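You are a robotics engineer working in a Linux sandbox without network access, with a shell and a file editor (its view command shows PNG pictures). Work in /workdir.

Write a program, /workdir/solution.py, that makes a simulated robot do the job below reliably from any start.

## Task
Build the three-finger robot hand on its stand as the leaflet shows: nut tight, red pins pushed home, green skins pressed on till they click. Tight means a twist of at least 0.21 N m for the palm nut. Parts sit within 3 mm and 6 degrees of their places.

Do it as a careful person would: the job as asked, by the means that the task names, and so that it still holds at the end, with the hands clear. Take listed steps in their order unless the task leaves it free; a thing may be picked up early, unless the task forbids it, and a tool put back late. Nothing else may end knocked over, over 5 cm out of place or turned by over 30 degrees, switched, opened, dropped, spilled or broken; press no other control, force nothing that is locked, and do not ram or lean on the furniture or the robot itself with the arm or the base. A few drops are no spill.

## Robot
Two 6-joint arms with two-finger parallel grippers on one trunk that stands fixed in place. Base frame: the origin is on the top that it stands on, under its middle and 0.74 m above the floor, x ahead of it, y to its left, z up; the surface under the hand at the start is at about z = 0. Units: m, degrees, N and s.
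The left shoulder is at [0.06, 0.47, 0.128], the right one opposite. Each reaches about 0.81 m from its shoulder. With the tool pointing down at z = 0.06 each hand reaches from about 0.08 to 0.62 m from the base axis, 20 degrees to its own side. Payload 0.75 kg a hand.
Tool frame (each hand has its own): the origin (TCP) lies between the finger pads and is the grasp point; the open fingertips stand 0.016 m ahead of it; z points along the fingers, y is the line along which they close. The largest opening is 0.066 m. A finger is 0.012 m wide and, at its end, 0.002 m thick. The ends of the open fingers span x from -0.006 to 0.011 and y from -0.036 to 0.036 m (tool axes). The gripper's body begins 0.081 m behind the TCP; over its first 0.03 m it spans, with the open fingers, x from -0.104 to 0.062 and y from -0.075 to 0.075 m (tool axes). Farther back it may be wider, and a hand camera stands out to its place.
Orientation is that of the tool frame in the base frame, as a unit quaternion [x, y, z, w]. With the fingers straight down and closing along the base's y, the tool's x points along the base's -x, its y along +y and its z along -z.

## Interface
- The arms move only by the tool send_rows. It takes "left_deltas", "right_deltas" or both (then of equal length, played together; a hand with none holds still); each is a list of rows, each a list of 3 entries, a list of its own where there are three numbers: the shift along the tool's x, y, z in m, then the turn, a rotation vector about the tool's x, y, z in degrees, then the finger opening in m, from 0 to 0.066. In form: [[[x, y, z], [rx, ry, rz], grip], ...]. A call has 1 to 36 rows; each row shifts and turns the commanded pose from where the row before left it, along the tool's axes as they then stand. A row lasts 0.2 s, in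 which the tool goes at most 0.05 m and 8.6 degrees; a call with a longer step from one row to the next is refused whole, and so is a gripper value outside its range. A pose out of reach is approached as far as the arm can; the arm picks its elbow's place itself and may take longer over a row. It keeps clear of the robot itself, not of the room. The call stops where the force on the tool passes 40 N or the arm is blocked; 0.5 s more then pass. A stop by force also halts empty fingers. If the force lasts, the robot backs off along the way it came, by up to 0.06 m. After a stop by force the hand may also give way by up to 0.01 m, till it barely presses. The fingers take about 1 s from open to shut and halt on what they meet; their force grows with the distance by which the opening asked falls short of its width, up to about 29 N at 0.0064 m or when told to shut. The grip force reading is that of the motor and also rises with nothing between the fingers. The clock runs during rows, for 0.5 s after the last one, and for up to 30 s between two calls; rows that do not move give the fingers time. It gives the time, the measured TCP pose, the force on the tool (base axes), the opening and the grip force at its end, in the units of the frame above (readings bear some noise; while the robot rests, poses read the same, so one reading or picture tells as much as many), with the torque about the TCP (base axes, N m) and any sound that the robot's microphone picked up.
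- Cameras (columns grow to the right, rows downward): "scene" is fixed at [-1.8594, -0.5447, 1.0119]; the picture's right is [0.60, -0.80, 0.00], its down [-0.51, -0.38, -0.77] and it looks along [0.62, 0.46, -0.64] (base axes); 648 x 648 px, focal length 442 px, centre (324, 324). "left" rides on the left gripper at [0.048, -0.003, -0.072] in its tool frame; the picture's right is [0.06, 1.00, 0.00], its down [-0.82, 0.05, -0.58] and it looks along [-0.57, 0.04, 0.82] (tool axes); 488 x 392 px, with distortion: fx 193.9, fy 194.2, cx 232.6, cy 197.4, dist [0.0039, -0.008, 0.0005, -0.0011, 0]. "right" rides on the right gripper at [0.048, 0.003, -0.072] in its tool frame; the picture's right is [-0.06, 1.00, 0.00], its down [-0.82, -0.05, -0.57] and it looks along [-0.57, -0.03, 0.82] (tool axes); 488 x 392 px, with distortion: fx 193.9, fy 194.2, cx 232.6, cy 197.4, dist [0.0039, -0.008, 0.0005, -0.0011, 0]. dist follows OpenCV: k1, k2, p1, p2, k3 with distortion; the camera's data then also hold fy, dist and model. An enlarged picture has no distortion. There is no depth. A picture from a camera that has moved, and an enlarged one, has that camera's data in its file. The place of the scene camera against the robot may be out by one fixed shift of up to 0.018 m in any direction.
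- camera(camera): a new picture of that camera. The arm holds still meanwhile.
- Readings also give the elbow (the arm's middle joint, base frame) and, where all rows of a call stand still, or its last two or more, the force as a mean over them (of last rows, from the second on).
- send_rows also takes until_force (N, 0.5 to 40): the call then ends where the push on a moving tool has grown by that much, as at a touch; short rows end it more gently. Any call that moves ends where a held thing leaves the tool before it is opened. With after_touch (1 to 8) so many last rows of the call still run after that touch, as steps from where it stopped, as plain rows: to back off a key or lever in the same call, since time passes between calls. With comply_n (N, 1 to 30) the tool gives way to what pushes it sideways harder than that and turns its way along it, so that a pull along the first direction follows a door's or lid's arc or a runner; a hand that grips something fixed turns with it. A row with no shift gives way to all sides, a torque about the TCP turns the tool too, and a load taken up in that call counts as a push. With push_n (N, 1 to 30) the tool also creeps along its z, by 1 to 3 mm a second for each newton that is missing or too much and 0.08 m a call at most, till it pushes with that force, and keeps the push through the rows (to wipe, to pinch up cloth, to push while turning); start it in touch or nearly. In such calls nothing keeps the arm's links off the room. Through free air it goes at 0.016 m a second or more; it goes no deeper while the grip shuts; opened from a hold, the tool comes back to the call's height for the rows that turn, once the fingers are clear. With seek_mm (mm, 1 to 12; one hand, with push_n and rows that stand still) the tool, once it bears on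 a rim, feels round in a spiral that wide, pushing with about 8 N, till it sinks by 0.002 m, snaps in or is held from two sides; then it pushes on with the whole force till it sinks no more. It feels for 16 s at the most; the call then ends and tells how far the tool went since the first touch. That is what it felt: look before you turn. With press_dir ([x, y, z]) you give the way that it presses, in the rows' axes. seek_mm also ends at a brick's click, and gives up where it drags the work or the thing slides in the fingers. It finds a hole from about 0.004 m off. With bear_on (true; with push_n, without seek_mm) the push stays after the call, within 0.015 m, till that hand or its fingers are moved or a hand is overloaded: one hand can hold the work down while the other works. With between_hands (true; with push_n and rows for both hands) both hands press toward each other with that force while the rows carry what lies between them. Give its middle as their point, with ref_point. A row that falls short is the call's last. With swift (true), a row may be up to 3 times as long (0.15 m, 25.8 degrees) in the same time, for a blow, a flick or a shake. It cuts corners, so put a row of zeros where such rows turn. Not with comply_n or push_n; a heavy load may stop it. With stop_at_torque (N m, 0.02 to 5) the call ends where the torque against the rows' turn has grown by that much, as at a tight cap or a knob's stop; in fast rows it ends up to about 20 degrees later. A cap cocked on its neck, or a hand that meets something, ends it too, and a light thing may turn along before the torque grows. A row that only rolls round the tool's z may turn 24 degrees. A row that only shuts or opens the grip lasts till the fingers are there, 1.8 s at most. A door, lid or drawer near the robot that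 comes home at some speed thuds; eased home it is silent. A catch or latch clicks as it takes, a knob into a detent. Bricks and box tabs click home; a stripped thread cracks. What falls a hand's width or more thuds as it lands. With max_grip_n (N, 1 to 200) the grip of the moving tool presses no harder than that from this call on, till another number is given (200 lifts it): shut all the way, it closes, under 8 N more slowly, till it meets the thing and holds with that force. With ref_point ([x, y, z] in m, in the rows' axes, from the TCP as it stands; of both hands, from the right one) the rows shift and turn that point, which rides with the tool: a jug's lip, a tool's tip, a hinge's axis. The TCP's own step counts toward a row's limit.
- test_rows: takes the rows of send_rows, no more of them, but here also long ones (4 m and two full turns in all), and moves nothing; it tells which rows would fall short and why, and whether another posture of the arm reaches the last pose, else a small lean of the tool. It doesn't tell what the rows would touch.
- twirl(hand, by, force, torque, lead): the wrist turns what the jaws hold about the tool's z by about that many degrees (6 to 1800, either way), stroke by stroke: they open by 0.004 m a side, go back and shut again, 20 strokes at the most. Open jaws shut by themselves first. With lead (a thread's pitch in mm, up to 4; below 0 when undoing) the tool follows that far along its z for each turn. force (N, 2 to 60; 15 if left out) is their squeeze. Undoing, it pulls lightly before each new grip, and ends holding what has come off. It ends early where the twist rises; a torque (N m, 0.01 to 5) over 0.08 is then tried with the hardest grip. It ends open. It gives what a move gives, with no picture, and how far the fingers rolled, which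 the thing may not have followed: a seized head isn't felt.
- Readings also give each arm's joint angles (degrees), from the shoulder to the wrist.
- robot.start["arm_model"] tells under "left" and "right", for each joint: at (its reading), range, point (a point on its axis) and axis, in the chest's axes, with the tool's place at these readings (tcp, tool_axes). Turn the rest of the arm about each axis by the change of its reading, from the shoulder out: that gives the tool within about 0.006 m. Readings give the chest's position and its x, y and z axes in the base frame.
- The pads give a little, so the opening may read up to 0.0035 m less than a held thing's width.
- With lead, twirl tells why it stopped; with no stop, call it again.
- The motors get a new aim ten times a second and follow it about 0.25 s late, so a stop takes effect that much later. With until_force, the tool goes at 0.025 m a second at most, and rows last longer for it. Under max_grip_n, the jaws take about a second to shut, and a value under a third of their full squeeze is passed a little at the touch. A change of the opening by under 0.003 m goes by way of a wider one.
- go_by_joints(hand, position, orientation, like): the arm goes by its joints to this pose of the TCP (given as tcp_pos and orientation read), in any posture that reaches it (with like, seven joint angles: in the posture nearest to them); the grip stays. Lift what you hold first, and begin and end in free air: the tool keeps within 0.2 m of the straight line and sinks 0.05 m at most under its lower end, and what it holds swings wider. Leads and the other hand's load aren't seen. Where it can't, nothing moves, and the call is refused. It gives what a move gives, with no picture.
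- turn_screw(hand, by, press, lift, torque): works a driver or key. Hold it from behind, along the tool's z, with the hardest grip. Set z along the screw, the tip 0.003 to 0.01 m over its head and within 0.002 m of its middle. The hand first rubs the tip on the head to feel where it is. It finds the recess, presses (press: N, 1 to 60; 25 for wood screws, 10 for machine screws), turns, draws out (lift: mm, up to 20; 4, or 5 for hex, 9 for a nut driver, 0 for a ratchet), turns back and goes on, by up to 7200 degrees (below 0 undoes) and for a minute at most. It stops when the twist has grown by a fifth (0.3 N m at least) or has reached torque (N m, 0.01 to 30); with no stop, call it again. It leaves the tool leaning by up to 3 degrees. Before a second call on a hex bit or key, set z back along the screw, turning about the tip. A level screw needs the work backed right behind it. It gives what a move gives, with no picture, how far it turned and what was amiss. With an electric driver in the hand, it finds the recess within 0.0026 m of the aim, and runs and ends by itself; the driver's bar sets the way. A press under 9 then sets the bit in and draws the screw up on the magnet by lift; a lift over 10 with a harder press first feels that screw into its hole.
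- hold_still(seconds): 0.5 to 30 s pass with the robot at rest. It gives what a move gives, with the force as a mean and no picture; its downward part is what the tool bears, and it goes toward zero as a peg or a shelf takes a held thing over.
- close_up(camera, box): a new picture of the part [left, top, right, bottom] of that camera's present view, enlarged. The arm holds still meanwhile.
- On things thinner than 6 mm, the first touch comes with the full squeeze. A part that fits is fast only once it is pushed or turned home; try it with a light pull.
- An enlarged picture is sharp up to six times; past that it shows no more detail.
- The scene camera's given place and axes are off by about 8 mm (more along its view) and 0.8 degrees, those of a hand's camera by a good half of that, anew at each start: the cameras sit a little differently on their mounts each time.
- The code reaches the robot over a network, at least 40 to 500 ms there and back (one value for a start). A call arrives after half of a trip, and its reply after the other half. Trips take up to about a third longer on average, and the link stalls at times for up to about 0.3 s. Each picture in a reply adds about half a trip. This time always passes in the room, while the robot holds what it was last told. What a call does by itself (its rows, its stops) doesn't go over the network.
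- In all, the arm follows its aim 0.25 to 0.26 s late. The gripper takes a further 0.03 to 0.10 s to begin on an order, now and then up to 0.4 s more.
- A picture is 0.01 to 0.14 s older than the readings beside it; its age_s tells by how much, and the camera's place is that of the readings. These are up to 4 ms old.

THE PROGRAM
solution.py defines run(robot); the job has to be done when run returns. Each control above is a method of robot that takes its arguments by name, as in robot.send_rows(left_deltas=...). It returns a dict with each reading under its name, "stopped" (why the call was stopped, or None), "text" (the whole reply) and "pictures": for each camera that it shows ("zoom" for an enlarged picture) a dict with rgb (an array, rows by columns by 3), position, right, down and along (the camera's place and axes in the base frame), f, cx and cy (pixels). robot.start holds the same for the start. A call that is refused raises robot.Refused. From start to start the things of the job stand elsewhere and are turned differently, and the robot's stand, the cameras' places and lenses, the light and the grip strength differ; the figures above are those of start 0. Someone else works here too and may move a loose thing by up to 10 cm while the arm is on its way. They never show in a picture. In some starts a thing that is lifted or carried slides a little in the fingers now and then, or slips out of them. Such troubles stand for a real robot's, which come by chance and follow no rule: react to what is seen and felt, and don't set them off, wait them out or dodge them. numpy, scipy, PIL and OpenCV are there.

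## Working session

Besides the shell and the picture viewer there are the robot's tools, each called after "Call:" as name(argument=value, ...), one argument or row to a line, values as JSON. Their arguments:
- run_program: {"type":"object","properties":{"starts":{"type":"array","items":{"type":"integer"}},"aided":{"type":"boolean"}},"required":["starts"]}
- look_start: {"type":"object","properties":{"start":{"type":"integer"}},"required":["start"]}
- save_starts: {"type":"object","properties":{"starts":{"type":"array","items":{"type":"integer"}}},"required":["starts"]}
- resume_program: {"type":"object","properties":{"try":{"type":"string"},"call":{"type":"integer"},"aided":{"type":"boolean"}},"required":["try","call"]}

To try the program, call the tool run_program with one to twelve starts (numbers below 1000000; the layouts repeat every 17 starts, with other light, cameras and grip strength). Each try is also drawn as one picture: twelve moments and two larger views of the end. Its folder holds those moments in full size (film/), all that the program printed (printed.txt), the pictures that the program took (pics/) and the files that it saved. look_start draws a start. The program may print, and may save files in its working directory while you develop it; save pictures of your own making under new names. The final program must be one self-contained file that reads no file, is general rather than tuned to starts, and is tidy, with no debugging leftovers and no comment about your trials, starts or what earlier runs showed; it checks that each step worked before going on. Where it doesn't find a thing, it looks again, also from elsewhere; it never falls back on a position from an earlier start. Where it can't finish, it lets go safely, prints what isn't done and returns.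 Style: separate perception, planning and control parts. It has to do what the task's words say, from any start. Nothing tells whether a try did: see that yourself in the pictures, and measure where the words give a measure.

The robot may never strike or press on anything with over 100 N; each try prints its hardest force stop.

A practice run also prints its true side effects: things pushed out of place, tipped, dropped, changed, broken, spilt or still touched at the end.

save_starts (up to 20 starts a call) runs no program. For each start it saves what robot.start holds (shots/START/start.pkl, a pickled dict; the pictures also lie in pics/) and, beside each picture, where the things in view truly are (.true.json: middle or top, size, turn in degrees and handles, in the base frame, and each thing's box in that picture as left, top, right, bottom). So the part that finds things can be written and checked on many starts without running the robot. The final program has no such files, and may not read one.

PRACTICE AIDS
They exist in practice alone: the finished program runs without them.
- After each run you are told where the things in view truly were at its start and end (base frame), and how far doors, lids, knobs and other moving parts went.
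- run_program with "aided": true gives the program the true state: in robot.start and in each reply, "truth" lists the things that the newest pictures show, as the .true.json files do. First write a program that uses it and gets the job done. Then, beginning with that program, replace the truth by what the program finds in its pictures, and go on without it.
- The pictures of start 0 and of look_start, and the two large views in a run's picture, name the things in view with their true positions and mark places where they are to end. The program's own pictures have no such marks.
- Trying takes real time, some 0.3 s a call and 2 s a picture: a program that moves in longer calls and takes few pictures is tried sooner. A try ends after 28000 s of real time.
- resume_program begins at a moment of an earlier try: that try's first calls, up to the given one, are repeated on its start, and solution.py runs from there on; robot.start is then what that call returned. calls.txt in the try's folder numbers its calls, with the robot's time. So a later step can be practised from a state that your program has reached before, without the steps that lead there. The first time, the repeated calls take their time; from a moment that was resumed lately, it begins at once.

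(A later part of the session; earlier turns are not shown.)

```bash
cd /workdir && ls && wc -l src/*.py
```

```text
__pycache__
all_truth.txt
dev
pics
runs
shots
solution.py
src
src_023
src_025
src_026
src_028
start0
  269 src/a_geometry.py
  207 src/b_parts.py
  254 src/c_vision.py
  150 src/d_eye.py
  222 src/d_plan.py
  309 src/e_control.py
  522 src/f_job.py
 1933 total
```

```bash
cd /workdir && ls runs | tail -12; for n in 161 159; do echo == $n; grep -E "^(DROP|  TRUE|SPOT|SAID|RESULT|TROUBLE)" runs/029_start$n/log.txt | cut -c1-200; done
```

```text
028_start150
028_start151
028_start152
028_start153
029_start154
029_start155
029_start156
029_start157
029_start158
029_start159
029_start160
029_start161
== 161
DROP nut low tilt 13
  TRUE palm nut [139.  94.   7.] 52.0 180
SAID nut: DROP low
TROUBLE in look_for a kit or the stand is not to be seen
SAID nut: a kit or the stand is not to be seen
TROUBLE in look_for a kit or the stand is not to be seen
SAID nut: a kit or the stand is not to be seen
TROUBLE in look_for a kit or the stand is not to be seen
SAID nut: a kit or the stand is not to be seen
TROUBLE in look_for a kit or the stand is not to be seen
SAID nut: a kit or the stand is not to be seen
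TROUBLE in look_for a kit or the stand is not to be seen
SAID nut: a kit or the stand is not to be seen
TROUBLE in look_for a kit or the stand is not to be seen
SAID nut: a kit or the stand is not to be seen
TROUBLE in look_for a kit or the stand is not to be seen
SAID nut: a kit or the stand is not to be seen
TROUBLE in look_for a kit or the stand is not to be seen
SAID nut: a kit or the stand is not to be seen
TROUBLE in look_for a kit or the stand is not to be seen
SAID nut: a kit or the stand is not to be seen
TROUBLE in look_for a kit or the stand is not to be seen
SAID nut: a kit or the stand is not to be seen
TROUBLE in look_for a kit or the stand is not to be seen
SAID nut: a kit or the stand is not to be seen
TROUBLE in look_for a kit or the stand is not to be seen
SAID nut: a kit or the stand is not to be seen
RESULT nut/low:FAIL 292s
TROUBLE in fit a move was stopped: stopped in row 28 (right hand): the held thing left the tool; the commanded pose is now the measured one
SAID link: a move was stopped: stopped in row 28 (right hand): the held thing left the tool; the commanded pose is now the measured one
TROUBLE in inspect the stand had to be found anew
TROUBLE in look_for the stand had to be found anew
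SAID link: the stand had to be found anew
TROUBLE in inspect the stand had to be found anew
TROUBLE in look_for the stand had to be found anew
SAID link: the stand had to be found anew
TROUBLE in inspect the stand had to be found anew
TROUBLE in look_for the stand had to be found anew
SAID link: the stand had to be found anew
TROUBLE in inspect the stand had to be found anew
TROUBLE in look_for the stand had to be found anew
SAID link: the stand had to be found anew
TROUBLE in inspect the stand had to be found anew
TROUBLE in look_for the stand had to be found anew
SAID link: the stand had to be found anew
TROUBLE in inspect the stand had to be found anew
TROUBLE in look_for the stand had to be found anew
SAID link: the stand had to be found anew
TROUBLE in inspect the stand had to be found anew
TROUBLE in look_for the stand had to be found anew
SAID link: the stand had to be found anew
TROUBLE in inspect the stand had to be found anew
TROUBLE in look_for the stand had to be found anew
SAID link: the stand had to be found anew
TROUBLE in inspect the stand had to be found anew
TROUBLE in look_for the stand had to be found anew
SAID link: the stand had to be found anew
TROUBLE in inspect the stand had to be found anew
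TROUBLE in look_for the stand had to be found anew
SAID link: the stand had to be found anew
TROUBLE in inspect the stand had to be found anew
TROUBLE in look_for the stand had to be found anew
SAID link: the stand had to be found anew
TROUBLE in inspect the stand had to be found anew
TROUBLE in look_for the stand had to be found anew
SAID link: the stand had to be found anew
RESULT link/-:FAIL 390s
DROP link low tilt 27
  TRUE finger link [205.  -5.  94.] -174.0 0
  TRUE finger link [181.  34.  74.] -162.0 65
  TRUE finger link [ 217. -333.   23.] -86.0 54
SAID link: DROP low
SPOT v160 score 0.62 n 135 [ 210.09 -336.56   43.96] lean 6 looks 4 21.8s
SPOT v164 score 0.58 n 183 [ 214.85 -330.79   46.97] lean 2 looks 4 21.2s
SPOT v168 score 0.87 n 203 [ 218.83 -331.8    26.68] lean 55 looks 1 11.7s
RESULT link/low:ok 206s
DROP pin low tilt 30
  TRUE hinge pin [ 131. -198.   14.] -90.0 90
  TRUE hinge pin [ 126. -336.   14.] -94.0 90
SAID pin: DROP low
SPOT v185 score 0.85 n 117 [ 131.07 -196.62   13.87] lean 90 looks 1 3.2s
RESULT pin/low:ok 288s
DROP core low tilt 14
  TRUE sensor core [  69. -290.   16.] 83.0 105
SAID core: DROP low
SPOT v223 score 0.83 n 145 [  69.14 -290.3    18.62] lean 106 looks 1 3.1s
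TROUBLE in take_hold a move was stopped: stopped in row 6 (right hand): the force on the tool passed its limit at 46 N (the readings are from after the stop); the commanded pose is now the measured on
TROUBLE in fetch a move was stopped: stopped in row 6 (right hand): the force on the tool passed its limit at 46 N (the readings are from after the stop); the commanded pose is now the measured one
SAID core: a move was stopped: stopped in row 6 (right hand): the force on the tool passed its limit at 46 N (the readings are from after the stop); the commanded pose is now the measured one
TROUBLE in take_hold a move was stopped: stopped in row 7 (right hand): the force on the tool passed its limit at 40 N (the readings are from after the stop); the commanded pose is now the measured on
TROUBLE in fetch a move was stopped: stopped in row 7 (right hand): the force on the tool passed its limit at 40 N (the readings are from after the stop); the commanded pose is now the measured one
SAID core: a move was stopped: stopped in row 7 (right hand): the force on the tool passed its limit at 40 N (the readings are from after the stop); the commanded pose is now the measured one
SPOT v232 score 0.83 n 146 [  69.96 -289.54   19.98] lean 103 looks 1 2.4s
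TROUBLE in take_hold a move was stopped: stopped in row 6 (right hand): the force on the tool passed its limit at 47 N (the readings are from after the stop); the commanded pose is now the measured on
TROUBLE in fetch a move was stopped: stopped in row 6 (right hand): the force on the tool passed its limit at 47 N (the readings are from after the stop); the commanded pose is now the measured one
SAID core: a move was stopped: stopped in row 6 (right hand): the force on the tool passed its limit at 47 N (the readings are from after the stop); the commanded pose is now the measured one
TROUBLE in take_hold something is in the fingers' way
TROUBLE in fetch something is in the fingers' way
SAID core: something is in the fingers' way
TROUBLE in take_hold a move was stopped: stopped in row 7 (right hand): the force on the tool passed its limit at 51 N (the readings are from after the stop); the commanded pose is now the measured on
TROUBLE in fetch a move was stopped: stopped in row 7 (right hand): the force on the tool passed its limit at 51 N (the readings are from after the stop); the commanded pose is now the measured one
SAID core: a move was stopped: stopped in row 7 (right hand): the force on the tool passed its limit at 51 N (the readings are from after the stop); the commanded pose is now the measured one
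SPOT v242 score 0.83 n 146 [  69.29 -288.72   19.45] lean 107 looks 1 3.2s
TROUBLE in take_hold a move was stopped: stopped in row 6 (right hand): the force on the tool passed its limit at 55 N (the readings are from after the stop); the commanded pose is now the measured on
TROUBLE in fetch a move was stopped: stopped in row 6 (right hand): the force on the tool passed its limit at 55 N (the readings are from after the stop); the commanded pose is now the measured one
SAID core: a move was stopped: stopped in row 6 (right hand): the force on the tool passed its limit at 55 N (the readings are from after the stop); the commanded pose is now the measured one
TROUBLE in take_hold a move was stopped: stopped in row 6 (right hand): the force on the tool passed its limit at 52 N (the readings are from after the stop); the commanded pose is now the measured on
TROUBLE in fetch a move was stopped: stopped in row 6 (right hand): the force on the tool passed its limit at 52 N (the readings are from after the stop); the commanded pose is now the measured one
SAID core: a move was stopped: stopped in row 6 (right hand): the force on the tool passed its limit at 52 N (the readings are from after the stop); the commanded pose is now the measured one
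TROUBLE in take_hold a move was stopped: stopped in row 6 (right hand): the force on the tool passed its limit at 47 N (the readings are from after the stop); the commanded pose is now the measured on
TROUBLE in fetch a move was stopped: stopped in row 6 (right hand): the force on the tool passed its limit at 47 N (the readings are from after the stop); the commanded pose is now the measured one
SAID core: a move was stopped: stopped in row 6 (right hand): the force on the tool passed its limit at 47 N (the readings are from after the stop); the commanded pose is now the measured one
SPOT v252 score 0.83 n 147 [  69.86 -288.69   18.83] lean 107 looks 1 4.5s
TROUBLE in take_hold something is in the fingers' way
TROUBLE in fetch something is in the fingers' way
SAID core: something is in the fingers' way
TROUBLE in take_hold a move was stopped: stopped in row 7 (right hand): the force on the tool passed its limit at 49 N (the readings are from after the stop); the commanded pose is now the measured on
TROUBLE in fetch a move was stopped: stopped in row 7 (right hand): the force on the tool passed its limit at 49 N (the readings are from after the stop); the commanded pose is now the measured one
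SAID core: a move was stopped: stopped in row 7 (right hand): the force on the tool passed its limit at 49 N (the readings are from after the stop); the commanded pose is now the measured one
TROUBLE in take_hold a move was stopped: stopped in row 7 (right hand): the force on the tool passed its limit at 47 N (the readings are from after the stop); the commanded pose is now the measured on
TROUBLE in fetch a move was stopped: stopped in row 7 (right hand): the force on the tool passed its limit at 47 N (the readings are from after the stop); the commanded pose is now the measured one
SAID core: a move was stopped: stopped in row 7 (right hand): the force on the tool passed its limit at 47 N (the readings are from after the stop); the commanded pose is now the measured one
SPOT v262 score 0.83 n 146 [  70.21 -288.05   19.19] lean 104 looks 1 4.1s
TROUBLE in take_hold something is in the fingers' way
TROUBLE in fetch something is in the fingers' way
SAID core: something is in the fingers' way
RESULT core/low:FAIL 421s
== 159
DROP knuckle low tilt 26
  TRUE knuckle [ 55. 291.  23.] -79.0 82
SAID knuckle: DROP low
SPOT v011 score 0.82 n 141 [ 52.22 292.26  22.47] lean 91 looks 1 3.5s
TROUBLE in take_hold something is in the fingers' way
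TROUBLE in fetch something is in the fingers' way
SAID knuckle: something is in the fingers' way
RESULT knuckle/low:ok 235s
DROP link low tilt 14
  TRUE finger link [181. -23.  94.] 1.0 0
  TRUE finger link [124.   9.  94.] -58.0 0
  TRUE finger link [ 291. -288.   11.] 107.0 90
SAID link: DROP low
SPOT v104 score 0.74 n 266 [ 289.12 -282.24   10.9 ] lean 91 looks 4 23.8s
RESULT link/low:ok 168s
DROP pin low tilt 21
  TRUE hinge pin [ 168. -297.   14.] 83.0 90
SAID pin: DROP low
SPOT v139 score 0.84 n 116 [ 167.05 -292.38   12.29] lean 90 looks 1 3.5s
RESULT pin/low:ok 140s
DROP core low tilt 27
  TRUE sensor core [  95. -182.   16.] 147.0 90
SAID core: DROP low
SPOT v163 score 0.84 n 136 [  92.58 -178.67   17.18] lean 91 looks 1 3.6s
RESULT core/low:ok 153s
DROP skin way tilt 21
  TRUE fingertip skin [ 158. -238.   17.] -90.0 90
SAID skin: DROP way
SPOT v213 score 0.98 n 78 [ 155.93 -232.93   16.91] lean 90 looks 1 1.9s
RESULT skin/way:ok 140s
```

```bash
cd /workdir && cat src/a_geometry.py src/b_parts.py
```

```text
"""Builds the three-finger robot hand on its stand, in the order of the leaflet.

Lengths are in millimetres and angles in degrees, except where the robot is spoken to.
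"""
from contextlib import suppress
from dataclasses import dataclass
from functools import cache, partial

import cv2
import numpy as np
from scipy.spatial import ConvexHull
from scipy.spatial.transform import Rotation


# ======================================================================================
# Geometry
# ======================================================================================

def frame(position=(0, 0, 0), turn=(0, 0, 0)):
    """A pose from a position and a rotation vector in degrees."""
    pose = np.eye(4)
    pose[:3, :3] = cv2.Rodrigues(np.radians(np.asarray(turn, float)))[0]
    pose[:3, 3] = position
    return pose


def shift(x=0.0, y=0.0, z=0.0):
    return frame((x, y, z))


def spin(x=0.0, y=0.0, z=0.0):
    return frame(turn=(x, y, z))


def inverse(pose):
    back = np.eye(4)
    back[:3, :3] = pose[:3, :3].T
    back[:3, 3] = -pose[:3, :3].T @ pose[:3, 3]
    return back


def carry(pose, points):
    return np.asarray(points, float) @ pose[:3, :3].T + pose[:3, 3]


def turn_of(pose):
    return Rotation.from_matrix(pose[:3, :3]).as_rotvec(degrees=True)


def offset_of(pose):
    """Shift and rotation vector of a pose, as six numbers."""
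    return np.r_[pose[:3, 3], turn_of(pose)]


def heading(pose):
    return np.degrees(np.arctan2(pose[1, 0], pose[0, 0]))


def lean(pose):
    return np.degrees(np.arccos(np.clip(pose[2, 2], -1, 1)))


def wrap(angle, period=360.0):
    return (angle + period / 2) % period - period / 2


def unit(vectors):
    vectors = np.asarray(vectors, float)
    return vectors / np.maximum(np.linalg.norm(vectors, axis=-1, keepdims=True), 1e-12)


def level_match(here, there):
    """The level shift and turn that bring these points nearest to those."""
    one, other = (points[:, 0] + 1j * points[:, 1] for points in (here, there))
    turn = np.angle(np.vdot(one - one.mean(), other - other.mean()), deg=True)
    return shift(*there[:, :2].mean(0)) @ spin(z=turn) @ shift(*-here[:, :2].mean(0))


class Shape:
    """A rigid thing as the edges that it shows and the convex solids with which it hides others."""

    SPACING = 1.5

    def __init__(self, detail=12.0):
        self.detail = detail                    # the most pixels to a millimetre at which its edges look smooth
        self.creases = np.zeros((0, 4, 3))      # point, tangent and the normals of both faces
        self.fillets = np.zeros(0)              # the radius with which each crease is rounded
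        self.rounds = np.zeros((0, 3, 3))       # point on the axis, axis, (radius, normal's radial and axial part)
        self.solids = []                        # (plane normals, plane offsets, centre, radius, windows)

    def add(self, other, pose=np.eye(4)):
        turn = pose[:3, :3]
        creases = other.creases @ turn.T
        creases[:, 0] += pose[:3, 3]
        rounds = other.rounds.copy()
        rounds[:, 0], rounds[:, 1] = carry(pose, rounds[:, 0]), rounds[:, 1] @ turn.T
        self.creases = np.concatenate([self.creases, creases])
        self.fillets = np.concatenate([self.fillets, other.fillets])
        self.rounds = np.concatenate([self.rounds, rounds])
        for normals, offsets, centre, radius, windows in other.solids:
            normals, windows = normals @ turn.T, [(back @ inverse(pose), half) for back, half in windows]
            self.solids.append((normals, offsets + normals @ pose[:3, 3], carry(pose, centre), radius, windows))
        return self

    def bulk(self):
        """The same solids without any edges."""
        shape = Shape()
        shape.solids = self.solids
        return shape

    def surface(self):
        """Points along the creases and all over the round faces."""
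        base, axis, radius = self.rounds[:, 0], self.rounds[:, 1], self.rounds[:, 2, :1]
        out = radius * unit(np.cross(axis, (1, 0.01, 0.001)))
        rings = [base + np.cos(angle) * out + np.sin(angle) * np.cross(axis, out) for angle in np.arange(8) * np.pi / 4]
        return np.concatenate([self.creases[:, 0]] + rings)

    def middle(self, pose):
        """A level frame in the middle of the shape when it has this pose."""
        points = self.surface()
        return shift(*carry(pose, (points.min(0) + points.max(0)) / 2))

    def _crease(self, points, tangents, one, other, fillet):
        rows = np.stack(np.broadcast_arrays(points, tangents, one, other), axis=1)
        self.creases = np.concatenate([self.creases, rows])
        self.fillets = np.concatenate([self.fillets, np.full(len(rows), float(fillet))])

    def line(self, start, end, one, other, spacing=SPACING, fillet=0.0):
        start, end = np.asarray(start, float), np.asarray(end, float)
        length = np.linalg.norm(end - start)
        count = max(1, int(round((length - 1.5) / spacing)))
        margin = min(0.75 / length, 0.4)
        along = margin + (1 - 2 * margin) * (np.arange(count) + 0.5) / count
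        self._crease(start + along[:, None] * (end - start), unit(end - start), unit(one), unit(other), fillet)
        return self

    def rim(self, length, width, z, spacing=SPACING):
        """A rectangular outline on a face that looks up."""
        corners = [(sx * length / 2, sy * width / 2, z) for sx, sy in ((1, 1), (-1, 1), (-1, -1), (1, -1))]
        for i in range(4):
            self.line(corners[i - 1], corners[i], (0, 0, 1), (0, 0, 1), spacing)
        return self

    def ring(self, radius, z, one=(0, 1), other=(0, 1), spacing=SPACING, fillet=0.0):
        """A circle about z; the faces' normals are given by their radial and axial part."""
        count = max(20, int(2 * np.pi * radius / spacing))
        angle = (np.arange(count) + 0.5) * 2 * np.pi / count
        out = np.stack([np.cos(angle), np.sin(angle), 0 * angle], axis=1)
        up = np.array([0.0, 0.0, 1.0])
        faces = [out * face[0] + up * face[1] for face in (one, other)]
        self._crease(out * radius + up * z, np.cross(up, out), *faces, fillet)
        return self

    def box(self, length, width, bottom, top, spacing=SPACING, fillet=0.0):
        """A block whose upright edges may be rounded."""
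        half = np.array([length, width, top - bottom]) / 2
        centre = np.array([0, 0, (bottom + top) / 2])
        axes = np.eye(3)
        for i in range(3):
            j, k = (i + 1) % 3, (i + 2) % 3
            for one in (axes[j], -axes[j]):
                for other in (axes[k], -axes[k]):
                    middle, reach = centre + (one + other) * half, axes[i] * (half - fillet * (i < 2))
                    self.line(middle - reach, middle + reach, one, other, spacing, fillet * (i == 2))
        normals = np.vstack([axes, -axes])
        self.solids.append((normals, normals @ centre + np.tile(half, 2), centre, np.linalg.norm(half), []))
        return self

    def prism(self, outline, width):
        """The edges of an outline in x and z that is drawn out along y."""
        corners, side = np.insert(np.array(outline, float), 1, 0, axis=1), np.array([0, width / 2, 0])
        faces = np.cross(side, corners - np.roll(corners, 1, axis=0))
        for i, corner in enumerate(corners):
            self.line(corners[i - 1] - side, corners[i - 1] + side, faces[i - 1], faces[i])
            for y in (side, -side):
                self.line(corners[i - 1] + y, corner + y, faces[i], y)
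        return self

    def hull(self, corners):
        """A solid round these corners that shows no edges of its own."""
        corners = np.asarray(corners, float)
        planes = np.unique(ConvexHull(corners).equations.round(6), axis=0)
        centre = corners.mean(0)
        self.solids.append((planes[:, :3], -planes[:, 3], centre, np.linalg.norm(corners - centre, axis=1).max(), []))
        return self

    def turned(self, profile, spacing=SPACING, fillet=0.0):
        """A convex body about z, from its (radius, z) corners, bottom to top."""
        profile = np.array([(0, profile[0][1])] + list(profile) + [(0, profile[-1][1])], float)
        steps = np.diff(profile, axis=0)
        lengths = np.linalg.norm(steps, axis=1)
        faces = unit(np.stack([steps[:, 1], -steps[:, 0]], axis=1))
        angle = np.arange(16) * np.pi / 8
        normals, offsets = [(0, 0, -1), (0, 0, 1)], [-profile[0, 1], profile[-1, 1]]
        for i in range(1, len(steps)):
            if lengths[i] > 0 and lengths[i - 1] > 0 and faces[i] @ faces[i - 1] < 0.8:
                self.ring(*profile[i], faces[i - 1], faces[i], spacing, fillet)
            if i == len(steps) - 1:
                break
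            count = max(1, int(round(lengths[i] / spacing)))
            for radius, z in profile[i] + steps[i] * ((np.arange(count) + 0.5) / count)[:, None]:
                row = [[(0, 0, z), (0, 0, 1), (radius, *faces[i])]]
                self.rounds = np.concatenate([self.rounds, row])
            normals += [(faces[i][0] * np.cos(a), faces[i][0] * np.sin(a), faces[i][1]) for a in angle]
            offsets += [faces[i] @ (profile[i] * (0.98, 1))] * len(angle)
        centre = np.array([0, 0, (profile[0, 1] + profile[-1, 1]) / 2])
        radius = np.linalg.norm(profile - (0, centre[2]), axis=1).max()
        self.solids.append((np.array(normals, float), np.array(offsets), centre, radius, []))
        return self

    def window(self, pose, length, width, bottom, top):
        """A rectangular opening right through the solid that was added last."""
        self.solids[-1][4].append((inverse(pose), np.array([length, width]) / 2))
        return self.add(Shape().rim(length, width, bottom).rim(length, width, top), pose)

    def edges(self, eye):
        """Points and tangents of the creases and outlines that the eye sees."""
        corner, tangent, one, other = self.creases.transpose(1, 0, 2)
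        sight = unit(eye - corner)
        faces = np.stack([(sight * one).sum(1), (sight * other).sum(1)])
        facing = faces.max(0) > 0.03
        grazing = unit(np.cross(tangent, sight))
        grazing *= np.sign((grazing * (one + other)).sum(1, keepdims=True))
        bulge = np.where(faces.min(0)[:, None] > 0.03, unit(one + other), grazing)
        rounded = corner + (bulge - one - other) * self.fillets[:, None]
        points, tangents = [rounded[facing]], [tangent[facing]]
        corners = [corner[facing]]
        base, axis, (radius, radial, axial) = self.rounds[:, 0], self.rounds[:, 1], self.rounds[:, 2].T
        height = ((eye - base) * axis).sum(1)
        aside = eye - base - axis * height[:, None]
        cosine = (radius - axial * height / np.maximum(radial, 1e-6)) / np.maximum(np.linalg.norm(aside, axis=1), 1e-6)
        real = np.abs(cosine) < 1
        sine = np.sqrt(np.maximum(1 - cosine ** 2, 0))
        for side in (1, -1):
            out = unit(aside) * cosine[:, None] + np.cross(axis, unit(aside)) * (side * sine)[:, None]
            point = base + out * radius[:, None]
            points.append(point[real])
            corners.append(point[real])
            tangents.append(unit(np.cross(out * radial[:, None] + axis * axial[:, None], eye - point))[real])
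        shown = ~self.hides(np.concatenate(corners), eye)
        return np.concatenate(points)[shown], np.concatenate(tangents)[shown]

    def clearance(self, points):
        """Roughly how far the nearest of the points stays from the solids, up to 30 mm."""
        least = 30.0
        for normals, offsets, centre, radius, _ in self.solids:
            near = points[np.square(points - centre).sum(1) < (radius + max(least, 0)) ** 2]
            least = (near @ normals.T - offsets).max(1).min(initial=least)
        return least

    def hides(self, points, eye, grown=-0.12):
        """Which of the points the solids hide from the eye."""
        hidden = np.zeros(len(points), bool)
        rays = eye - points
        span = np.maximum((rays ** 2).sum(1), 1e-9)
        for normals, offsets, centre, radius, windows in self.solids:
            nearest = np.clip(((centre - points) * rays).sum(1) / span, 0, 1)
            miss = np.linalg.norm(points + rays * nearest[:, None] - centre, axis=1)
            near = np.flatnonzero((miss < radius + max(grown, 0)) & ~hidden)
            if len(near):
                room, rate = offsets + grown - points[near] @ normals.T, rays[near] @ normals.T
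                reach = room / np.where(np.abs(rate) < 1e-9, 1e-9, rate)
                enter = np.where(rate <= -1e-9, reach, 0).max(1)
                leave = np.where(rate > -1e-9, reach, 1).min(1)
                hidden[near] = enter < leave
                for back, half in windows:
                    ends = carry(back, points[near] + rays[near] * np.clip([enter, leave], 0, 1)[..., None])
                    hidden[near] &= (np.abs(ends[..., :2]) > half - grown).any(axis=(0, 2))
        return hidden


# ======================================================================================
# The parts, as measured. Each has its origin in the middle of the face that it comes to rest on.
# ======================================================================================

def dome(radius, z):
    return [(radius * np.cos(a), z + radius * np.sin(a)) for a in np.radians([0, 6, 12, 18, 26, 35, 45, 60, 75, 85])]


def make_stand():
    shape = Shape().turned([(60, 36.1), (60, 50)], spacing=2).turned([(2.85, 50), (2.85, 82.1), (2, 83.2)])
    for k in range(3):
        shape.add(Shape().rim(31.1, 25.1, 50), spin(z=120 * k) @ shift(38))
    for k in range(4):
        shape.add(Shape().turned([(4.4, 14), (4.4, 18.8)]), spin(z=90 * k) @ shift(54.1, 54.1))
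    return shape


def make_knuckle():
    half = [(15, 1), (15, 9.9), (10.95, 9.9), (10.95, 41)]
    shape = Shape().box(30, 23.8, 1, 9.9).box(21.9, 23.8, 9.9, 41).bulk().rim(12.3, 10.6, 41)
    shape.prism(half + [(-x, z) for x, z in reversed(half)], 23.8)
    for side in (90, -90):
        shape.add(Shape().ring(3.1, 11.9), shift(z=30.1) @ spin(x=side))
    return shape


def make_cover():
    shape = Shape().turned([(59.85, 0), (59.85, 5)], spacing=2)
    for k in range(3):
        shape.window(spin(z=120 * k) @ shift(38), 23.3, 25.35, 0, 5)
    return shape.turned([(14.8, 5), (14.8, 23)]).ring(3.55, 23)


def make_nut():
    return Shape(detail=3.5).turned([(14.8, 1.8), (14.8, 13.9)]).ring(3.25, 13.9)


def make_link():
    shape = Shape().box(21.95, 19.95, 0, 45.7, fillet=1.05).ring(4.42, 45.7).box(11.5, 9.8, -21, 0)
    for side in (90, -90):
        for z in (8.25, 28.3):
            shape.add(Shape().ring(2.75, 10.25), shift(z=z) @ spin(x=side))
    return shape


def make_pin():
    head = Shape().turned([(5.65, 0), (6.52, 0.87), (6.52, 11.25), (5.72, 12.05)])
    return head.turned([(2, -24.8), (2.63, -23.8), (2.63, 0)])


def make_core():
    shape = Shape().turned([(3, -9), (4, -8), (4, 0)]).turned([(9.42, 0), (9.42, 8.8), (8.9, 9.6)])
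    return shape.turned([(5.97, 9.6)] + dome(5.97, 21.3))


def make_skin():
    ball = Shape().turned([(9.4 * np.cos(a), 9.4 * np.sin(a)) for a in np.radians(np.arange(-84, 85, 12))])
    return Shape().turned([(9.4, 0)] + dome(9.4, 17.6)).add(ball, shift(z=17.6) @ spin(x=90))


def make_knuckle_kit():
    return Shape().box(220, 220, 0, 7, spacing=4)


def make_finger_kit():
    shape = Shape().box(200, 220, 0, 7, spacing=4)
    for x in (-62, 0, 62):
        shape.add(Shape().box(20.3, 18.4, 7, 29.6), shift(x, 80)).add(Shape().box(16.3, 16.3, 7, 17.6), shift(x, -32))
        shape.add(Shape().turned([(4.3, 7), (4.3, 14)]), shift(x, -76.1))
    return shape


def make_finger_outlines(gap):
    """The outlines of both fingertips as their camera sees them, in the tool's frame."""
    shape, facing = Shape(), (0.5, 0, -1)
    for side in (1, -1):
        y = gap / 2
        shape.line((-2.35, side * (y + 0.1), 15), (-16, side * (y + 4), -24), facing, facing, 1.0)
        shape.line((-2, side * y, 16), (8, side * y, 16), facing, facing, 0.6)
        shape.line((7.8, side * (y + 2.4), 15), (13.1, side * (y + 13), -9), facing, facing, 1.0)
    return shape


def slab(xs, ys, zs):
    return [(x, y, z) for x in xs for y in ys for z in zs]


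TIPS = 16.0     # from the tool's origin to the fingertips
PAD = 3.0       # the middle of a fingertip, along the tool's x
WEDGE = slab((-2, 8), (0, 2), [16]) + slab((-19.5, 22.5), (4.5, 26), [-38]) + slab((-27, 26), (6.5, 28), [-63])
LOBE = slab((20, 30), (5, 27), [-44]) + slab((20, 33), (6, 28), [-54]) + slab((20, 29), (6.5, 28), [-66])
BLOCKS = (slab((-17, 23), (-75, -40, 0, 40, 75), (-81, -105)), slab((45, 62), (-9, 9), (-70, -90)),
          slab((-60, -82, -104), (-32, 0, 32), (-100, -140)), slab((-28, 0, 28), (-28, 0, 28), (-105, -170, -230)))
BODY = np.concatenate(BLOCKS).astype(float)


@cache
def make_fingers(gap):
    """Both fingers as solids."""
    shape = Shape()
    for side in (1, -1):
        for corners in (WEDGE, LOBE):
            shape.hull((np.array(corners) + (0, gap / 2, 0)) * (1, side, 1))
    return shape


def make_body():
    """The gripper's body and the wrist as solids."""
    shape = Shape()
    for corners in BLOCKS:
        shape.hull(corners)
    return shape


@cache
def finger_points(gap, upto=TIPS):
    """Points all through both fingers, up to this far along the tool."""
    corners = np.array(WEDGE) + (0, gap / 2, 0)
    one, other = np.triu_indices(len(corners), 1)
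    points = np.concatenate([corners[one] + share * (corners[other] - corners[one]) for share in np.linspace(0, 1, 13)])
    points = np.concatenate([points[points[:, 2] <= upto], np.array(LOBE) + (0, gap / 2, 0)])
    return np.concatenate([points, points * (1, -1, 1)])


def make_surroundings():
    """The robot's own mast, which leans back from its foot, and the far part of the bench, where the leaflet stands."""
    shape = Shape().hull(slab((345, 600), (-330, 250), [0]) + slab((440, 600), (-330, 250), [270]))
    shape.turned([(60, 0), (60, 30), (48, 70), (36, 115)])
    return shape.add(Shape().turned([(22, 0), (22, 600)]), shift(-18, 0, 100) @ spin(y=-16.7))


@dataclass(eq=False)
class Kind:
    """What is known of one sort of part, in its own frame."""
    name: str
    shape: Shape
    turns: tuple        # the turns about z that leave it alike; none for a round part
    width: float        # between the fingers
    tips: float         # where the fingertips grip it
    foot: float         # its lowest point
    top: float
    plunge: float       # the way from the first touch to its seat
    tilts: tuple        # the (lean, roll) with which it may come to rest, the three likeliest first
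    spare: float = 11.0     # how much wider the fingers open to take it
    release: float = 9.0    # and to let go of it
    standoff: float = 9.0   # how far before the first touch the camera takes aim
    colour: tuple = ()      # its hue and the heights between which it has it; none for a grey part


KNUCKLE = Kind("knuckle", make_knuckle(), (0, 180), 23.8, 27, 0, 41, 10, ((0, 0), (90, 90), (97, 0)), colour=(212, 0, 42))
COVER = Kind("cover", make_cover(), (0, 120, 240), 29.6, 14.5, 0, 23, 31, ((0, 0),), release=5, standoff=5)
NUT = Kind("nut", make_nut(), (), 29.7, 5, 0, 14, 10, ((0, 0), (25, 0), (90, 0)), colour=(39, 0, 14))
LINK = Kind("link", make_link(), (0, 180), 19.8, 33, -21, 45.7, 21,
            ((0, 0), (90, 0), (90, 90), (90, 30), (90, 60), (90, 120), (90, 150), (110, 0), (110, 90)))
PIN = Kind("pin", make_pin(), (), 13.0, 0, -24.8, 12, 25, ((81, 0), (90, 0), (101, 0)), spare=8, colour=(3, 0.5, 13))
CORE = Kind("core", make_core(), (), 18.8, 3.5, -9, 27.3, 9, ((0, 0), (106, 0), (124, 0), (90, 0)), colour=(39, 0.5, 9.5))
SKIN = Kind("skin", make_skin(), (), 18.8, 7, 0, 27, 17, ((0, 0), (90, 0)), colour=(145, 0, 28))


@dataclass(eq=False)
class Part:
    """One part with its place in the kit and its seat on the stand."""
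    kind: Kind
    slot: np.ndarray
    seat: np.ndarray
    onto: list              # the parts that it goes into or onto

    def __post_init__(self):
        self.state = "loose"    # then "held", "placed" and "built"; "lost" while it has to be searched for
        self.rest = self.slot   # where it was last known to be, in the kit's frame
        self.tool = None        # where the hand let go of it, in the stand's frame
        self.fast = False       # whether it was felt or heard to go home
        self.tried = []         # the grasps with which it has been taken


def leaflet():
    """The parts in the order of their assembly, for the knuckle kit and for the finger kit."""
    fingers = [(k - 1, spin(z=120 * k) @ shift(38)) for k in range(3)]
    knuckles = [Part(KNUCKLE, shift(66 * x, -62, 7), at @ shift(z=40), []) for x, at in fingers]
    cover = Part(COVER, shift(-38, 38.2, 7) @ spin(z=90), shift(z=50), knuckles)
    nut = Part(NUT, shift(68, 55, 7), shift(z=73), [])

    def three(kind, slot, seat, below):
        return [Part(kind, shift(62 * x) @ slot, at @ seat, [other]) for (x, at), other in zip(fingers, below)]

    links = three(LINK, shift(0, 80, 29.7), shift(z=81), knuckles)
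    pins = three(PIN, shift(0, 16, 13.75) @ spin(x=90), shift(0, 12.4, 69.9) @ spin(x=-90), knuckles)
    cores = three(CORE, shift(0, -32, 17.7), shift(z=127.2), links)
    skins = three(SKIN, shift(0, -76.1, 7.45), shift(z=137.2), cores)
    return knuckles + [cover, nut], links + pins + cores + skins


def restings(kind, tilts):
    """The poses in which a loose part rests on a level face with these tilts, with its middle over the origin."""
    poses = []
    for tilt, roll in tilts:
        pose = spin(y=tilt) @ spin(z=roll)
        pose = inverse(kind.shape.middle(pose)) @ pose
        pose = shift(z=-carry(pose, kind.shape.surface())[:, 2].min()) @ pose
        period = 360 if tilt else 360 // len(kind.turns) if kind.turns else 1
        poses += [spin(z=yaw) @ pose for yaw in range(0, period, 12)]
    return poses


STAND, GRIPPER, SURROUNDINGS = make_stand(), make_body(), make_surroundings()
```

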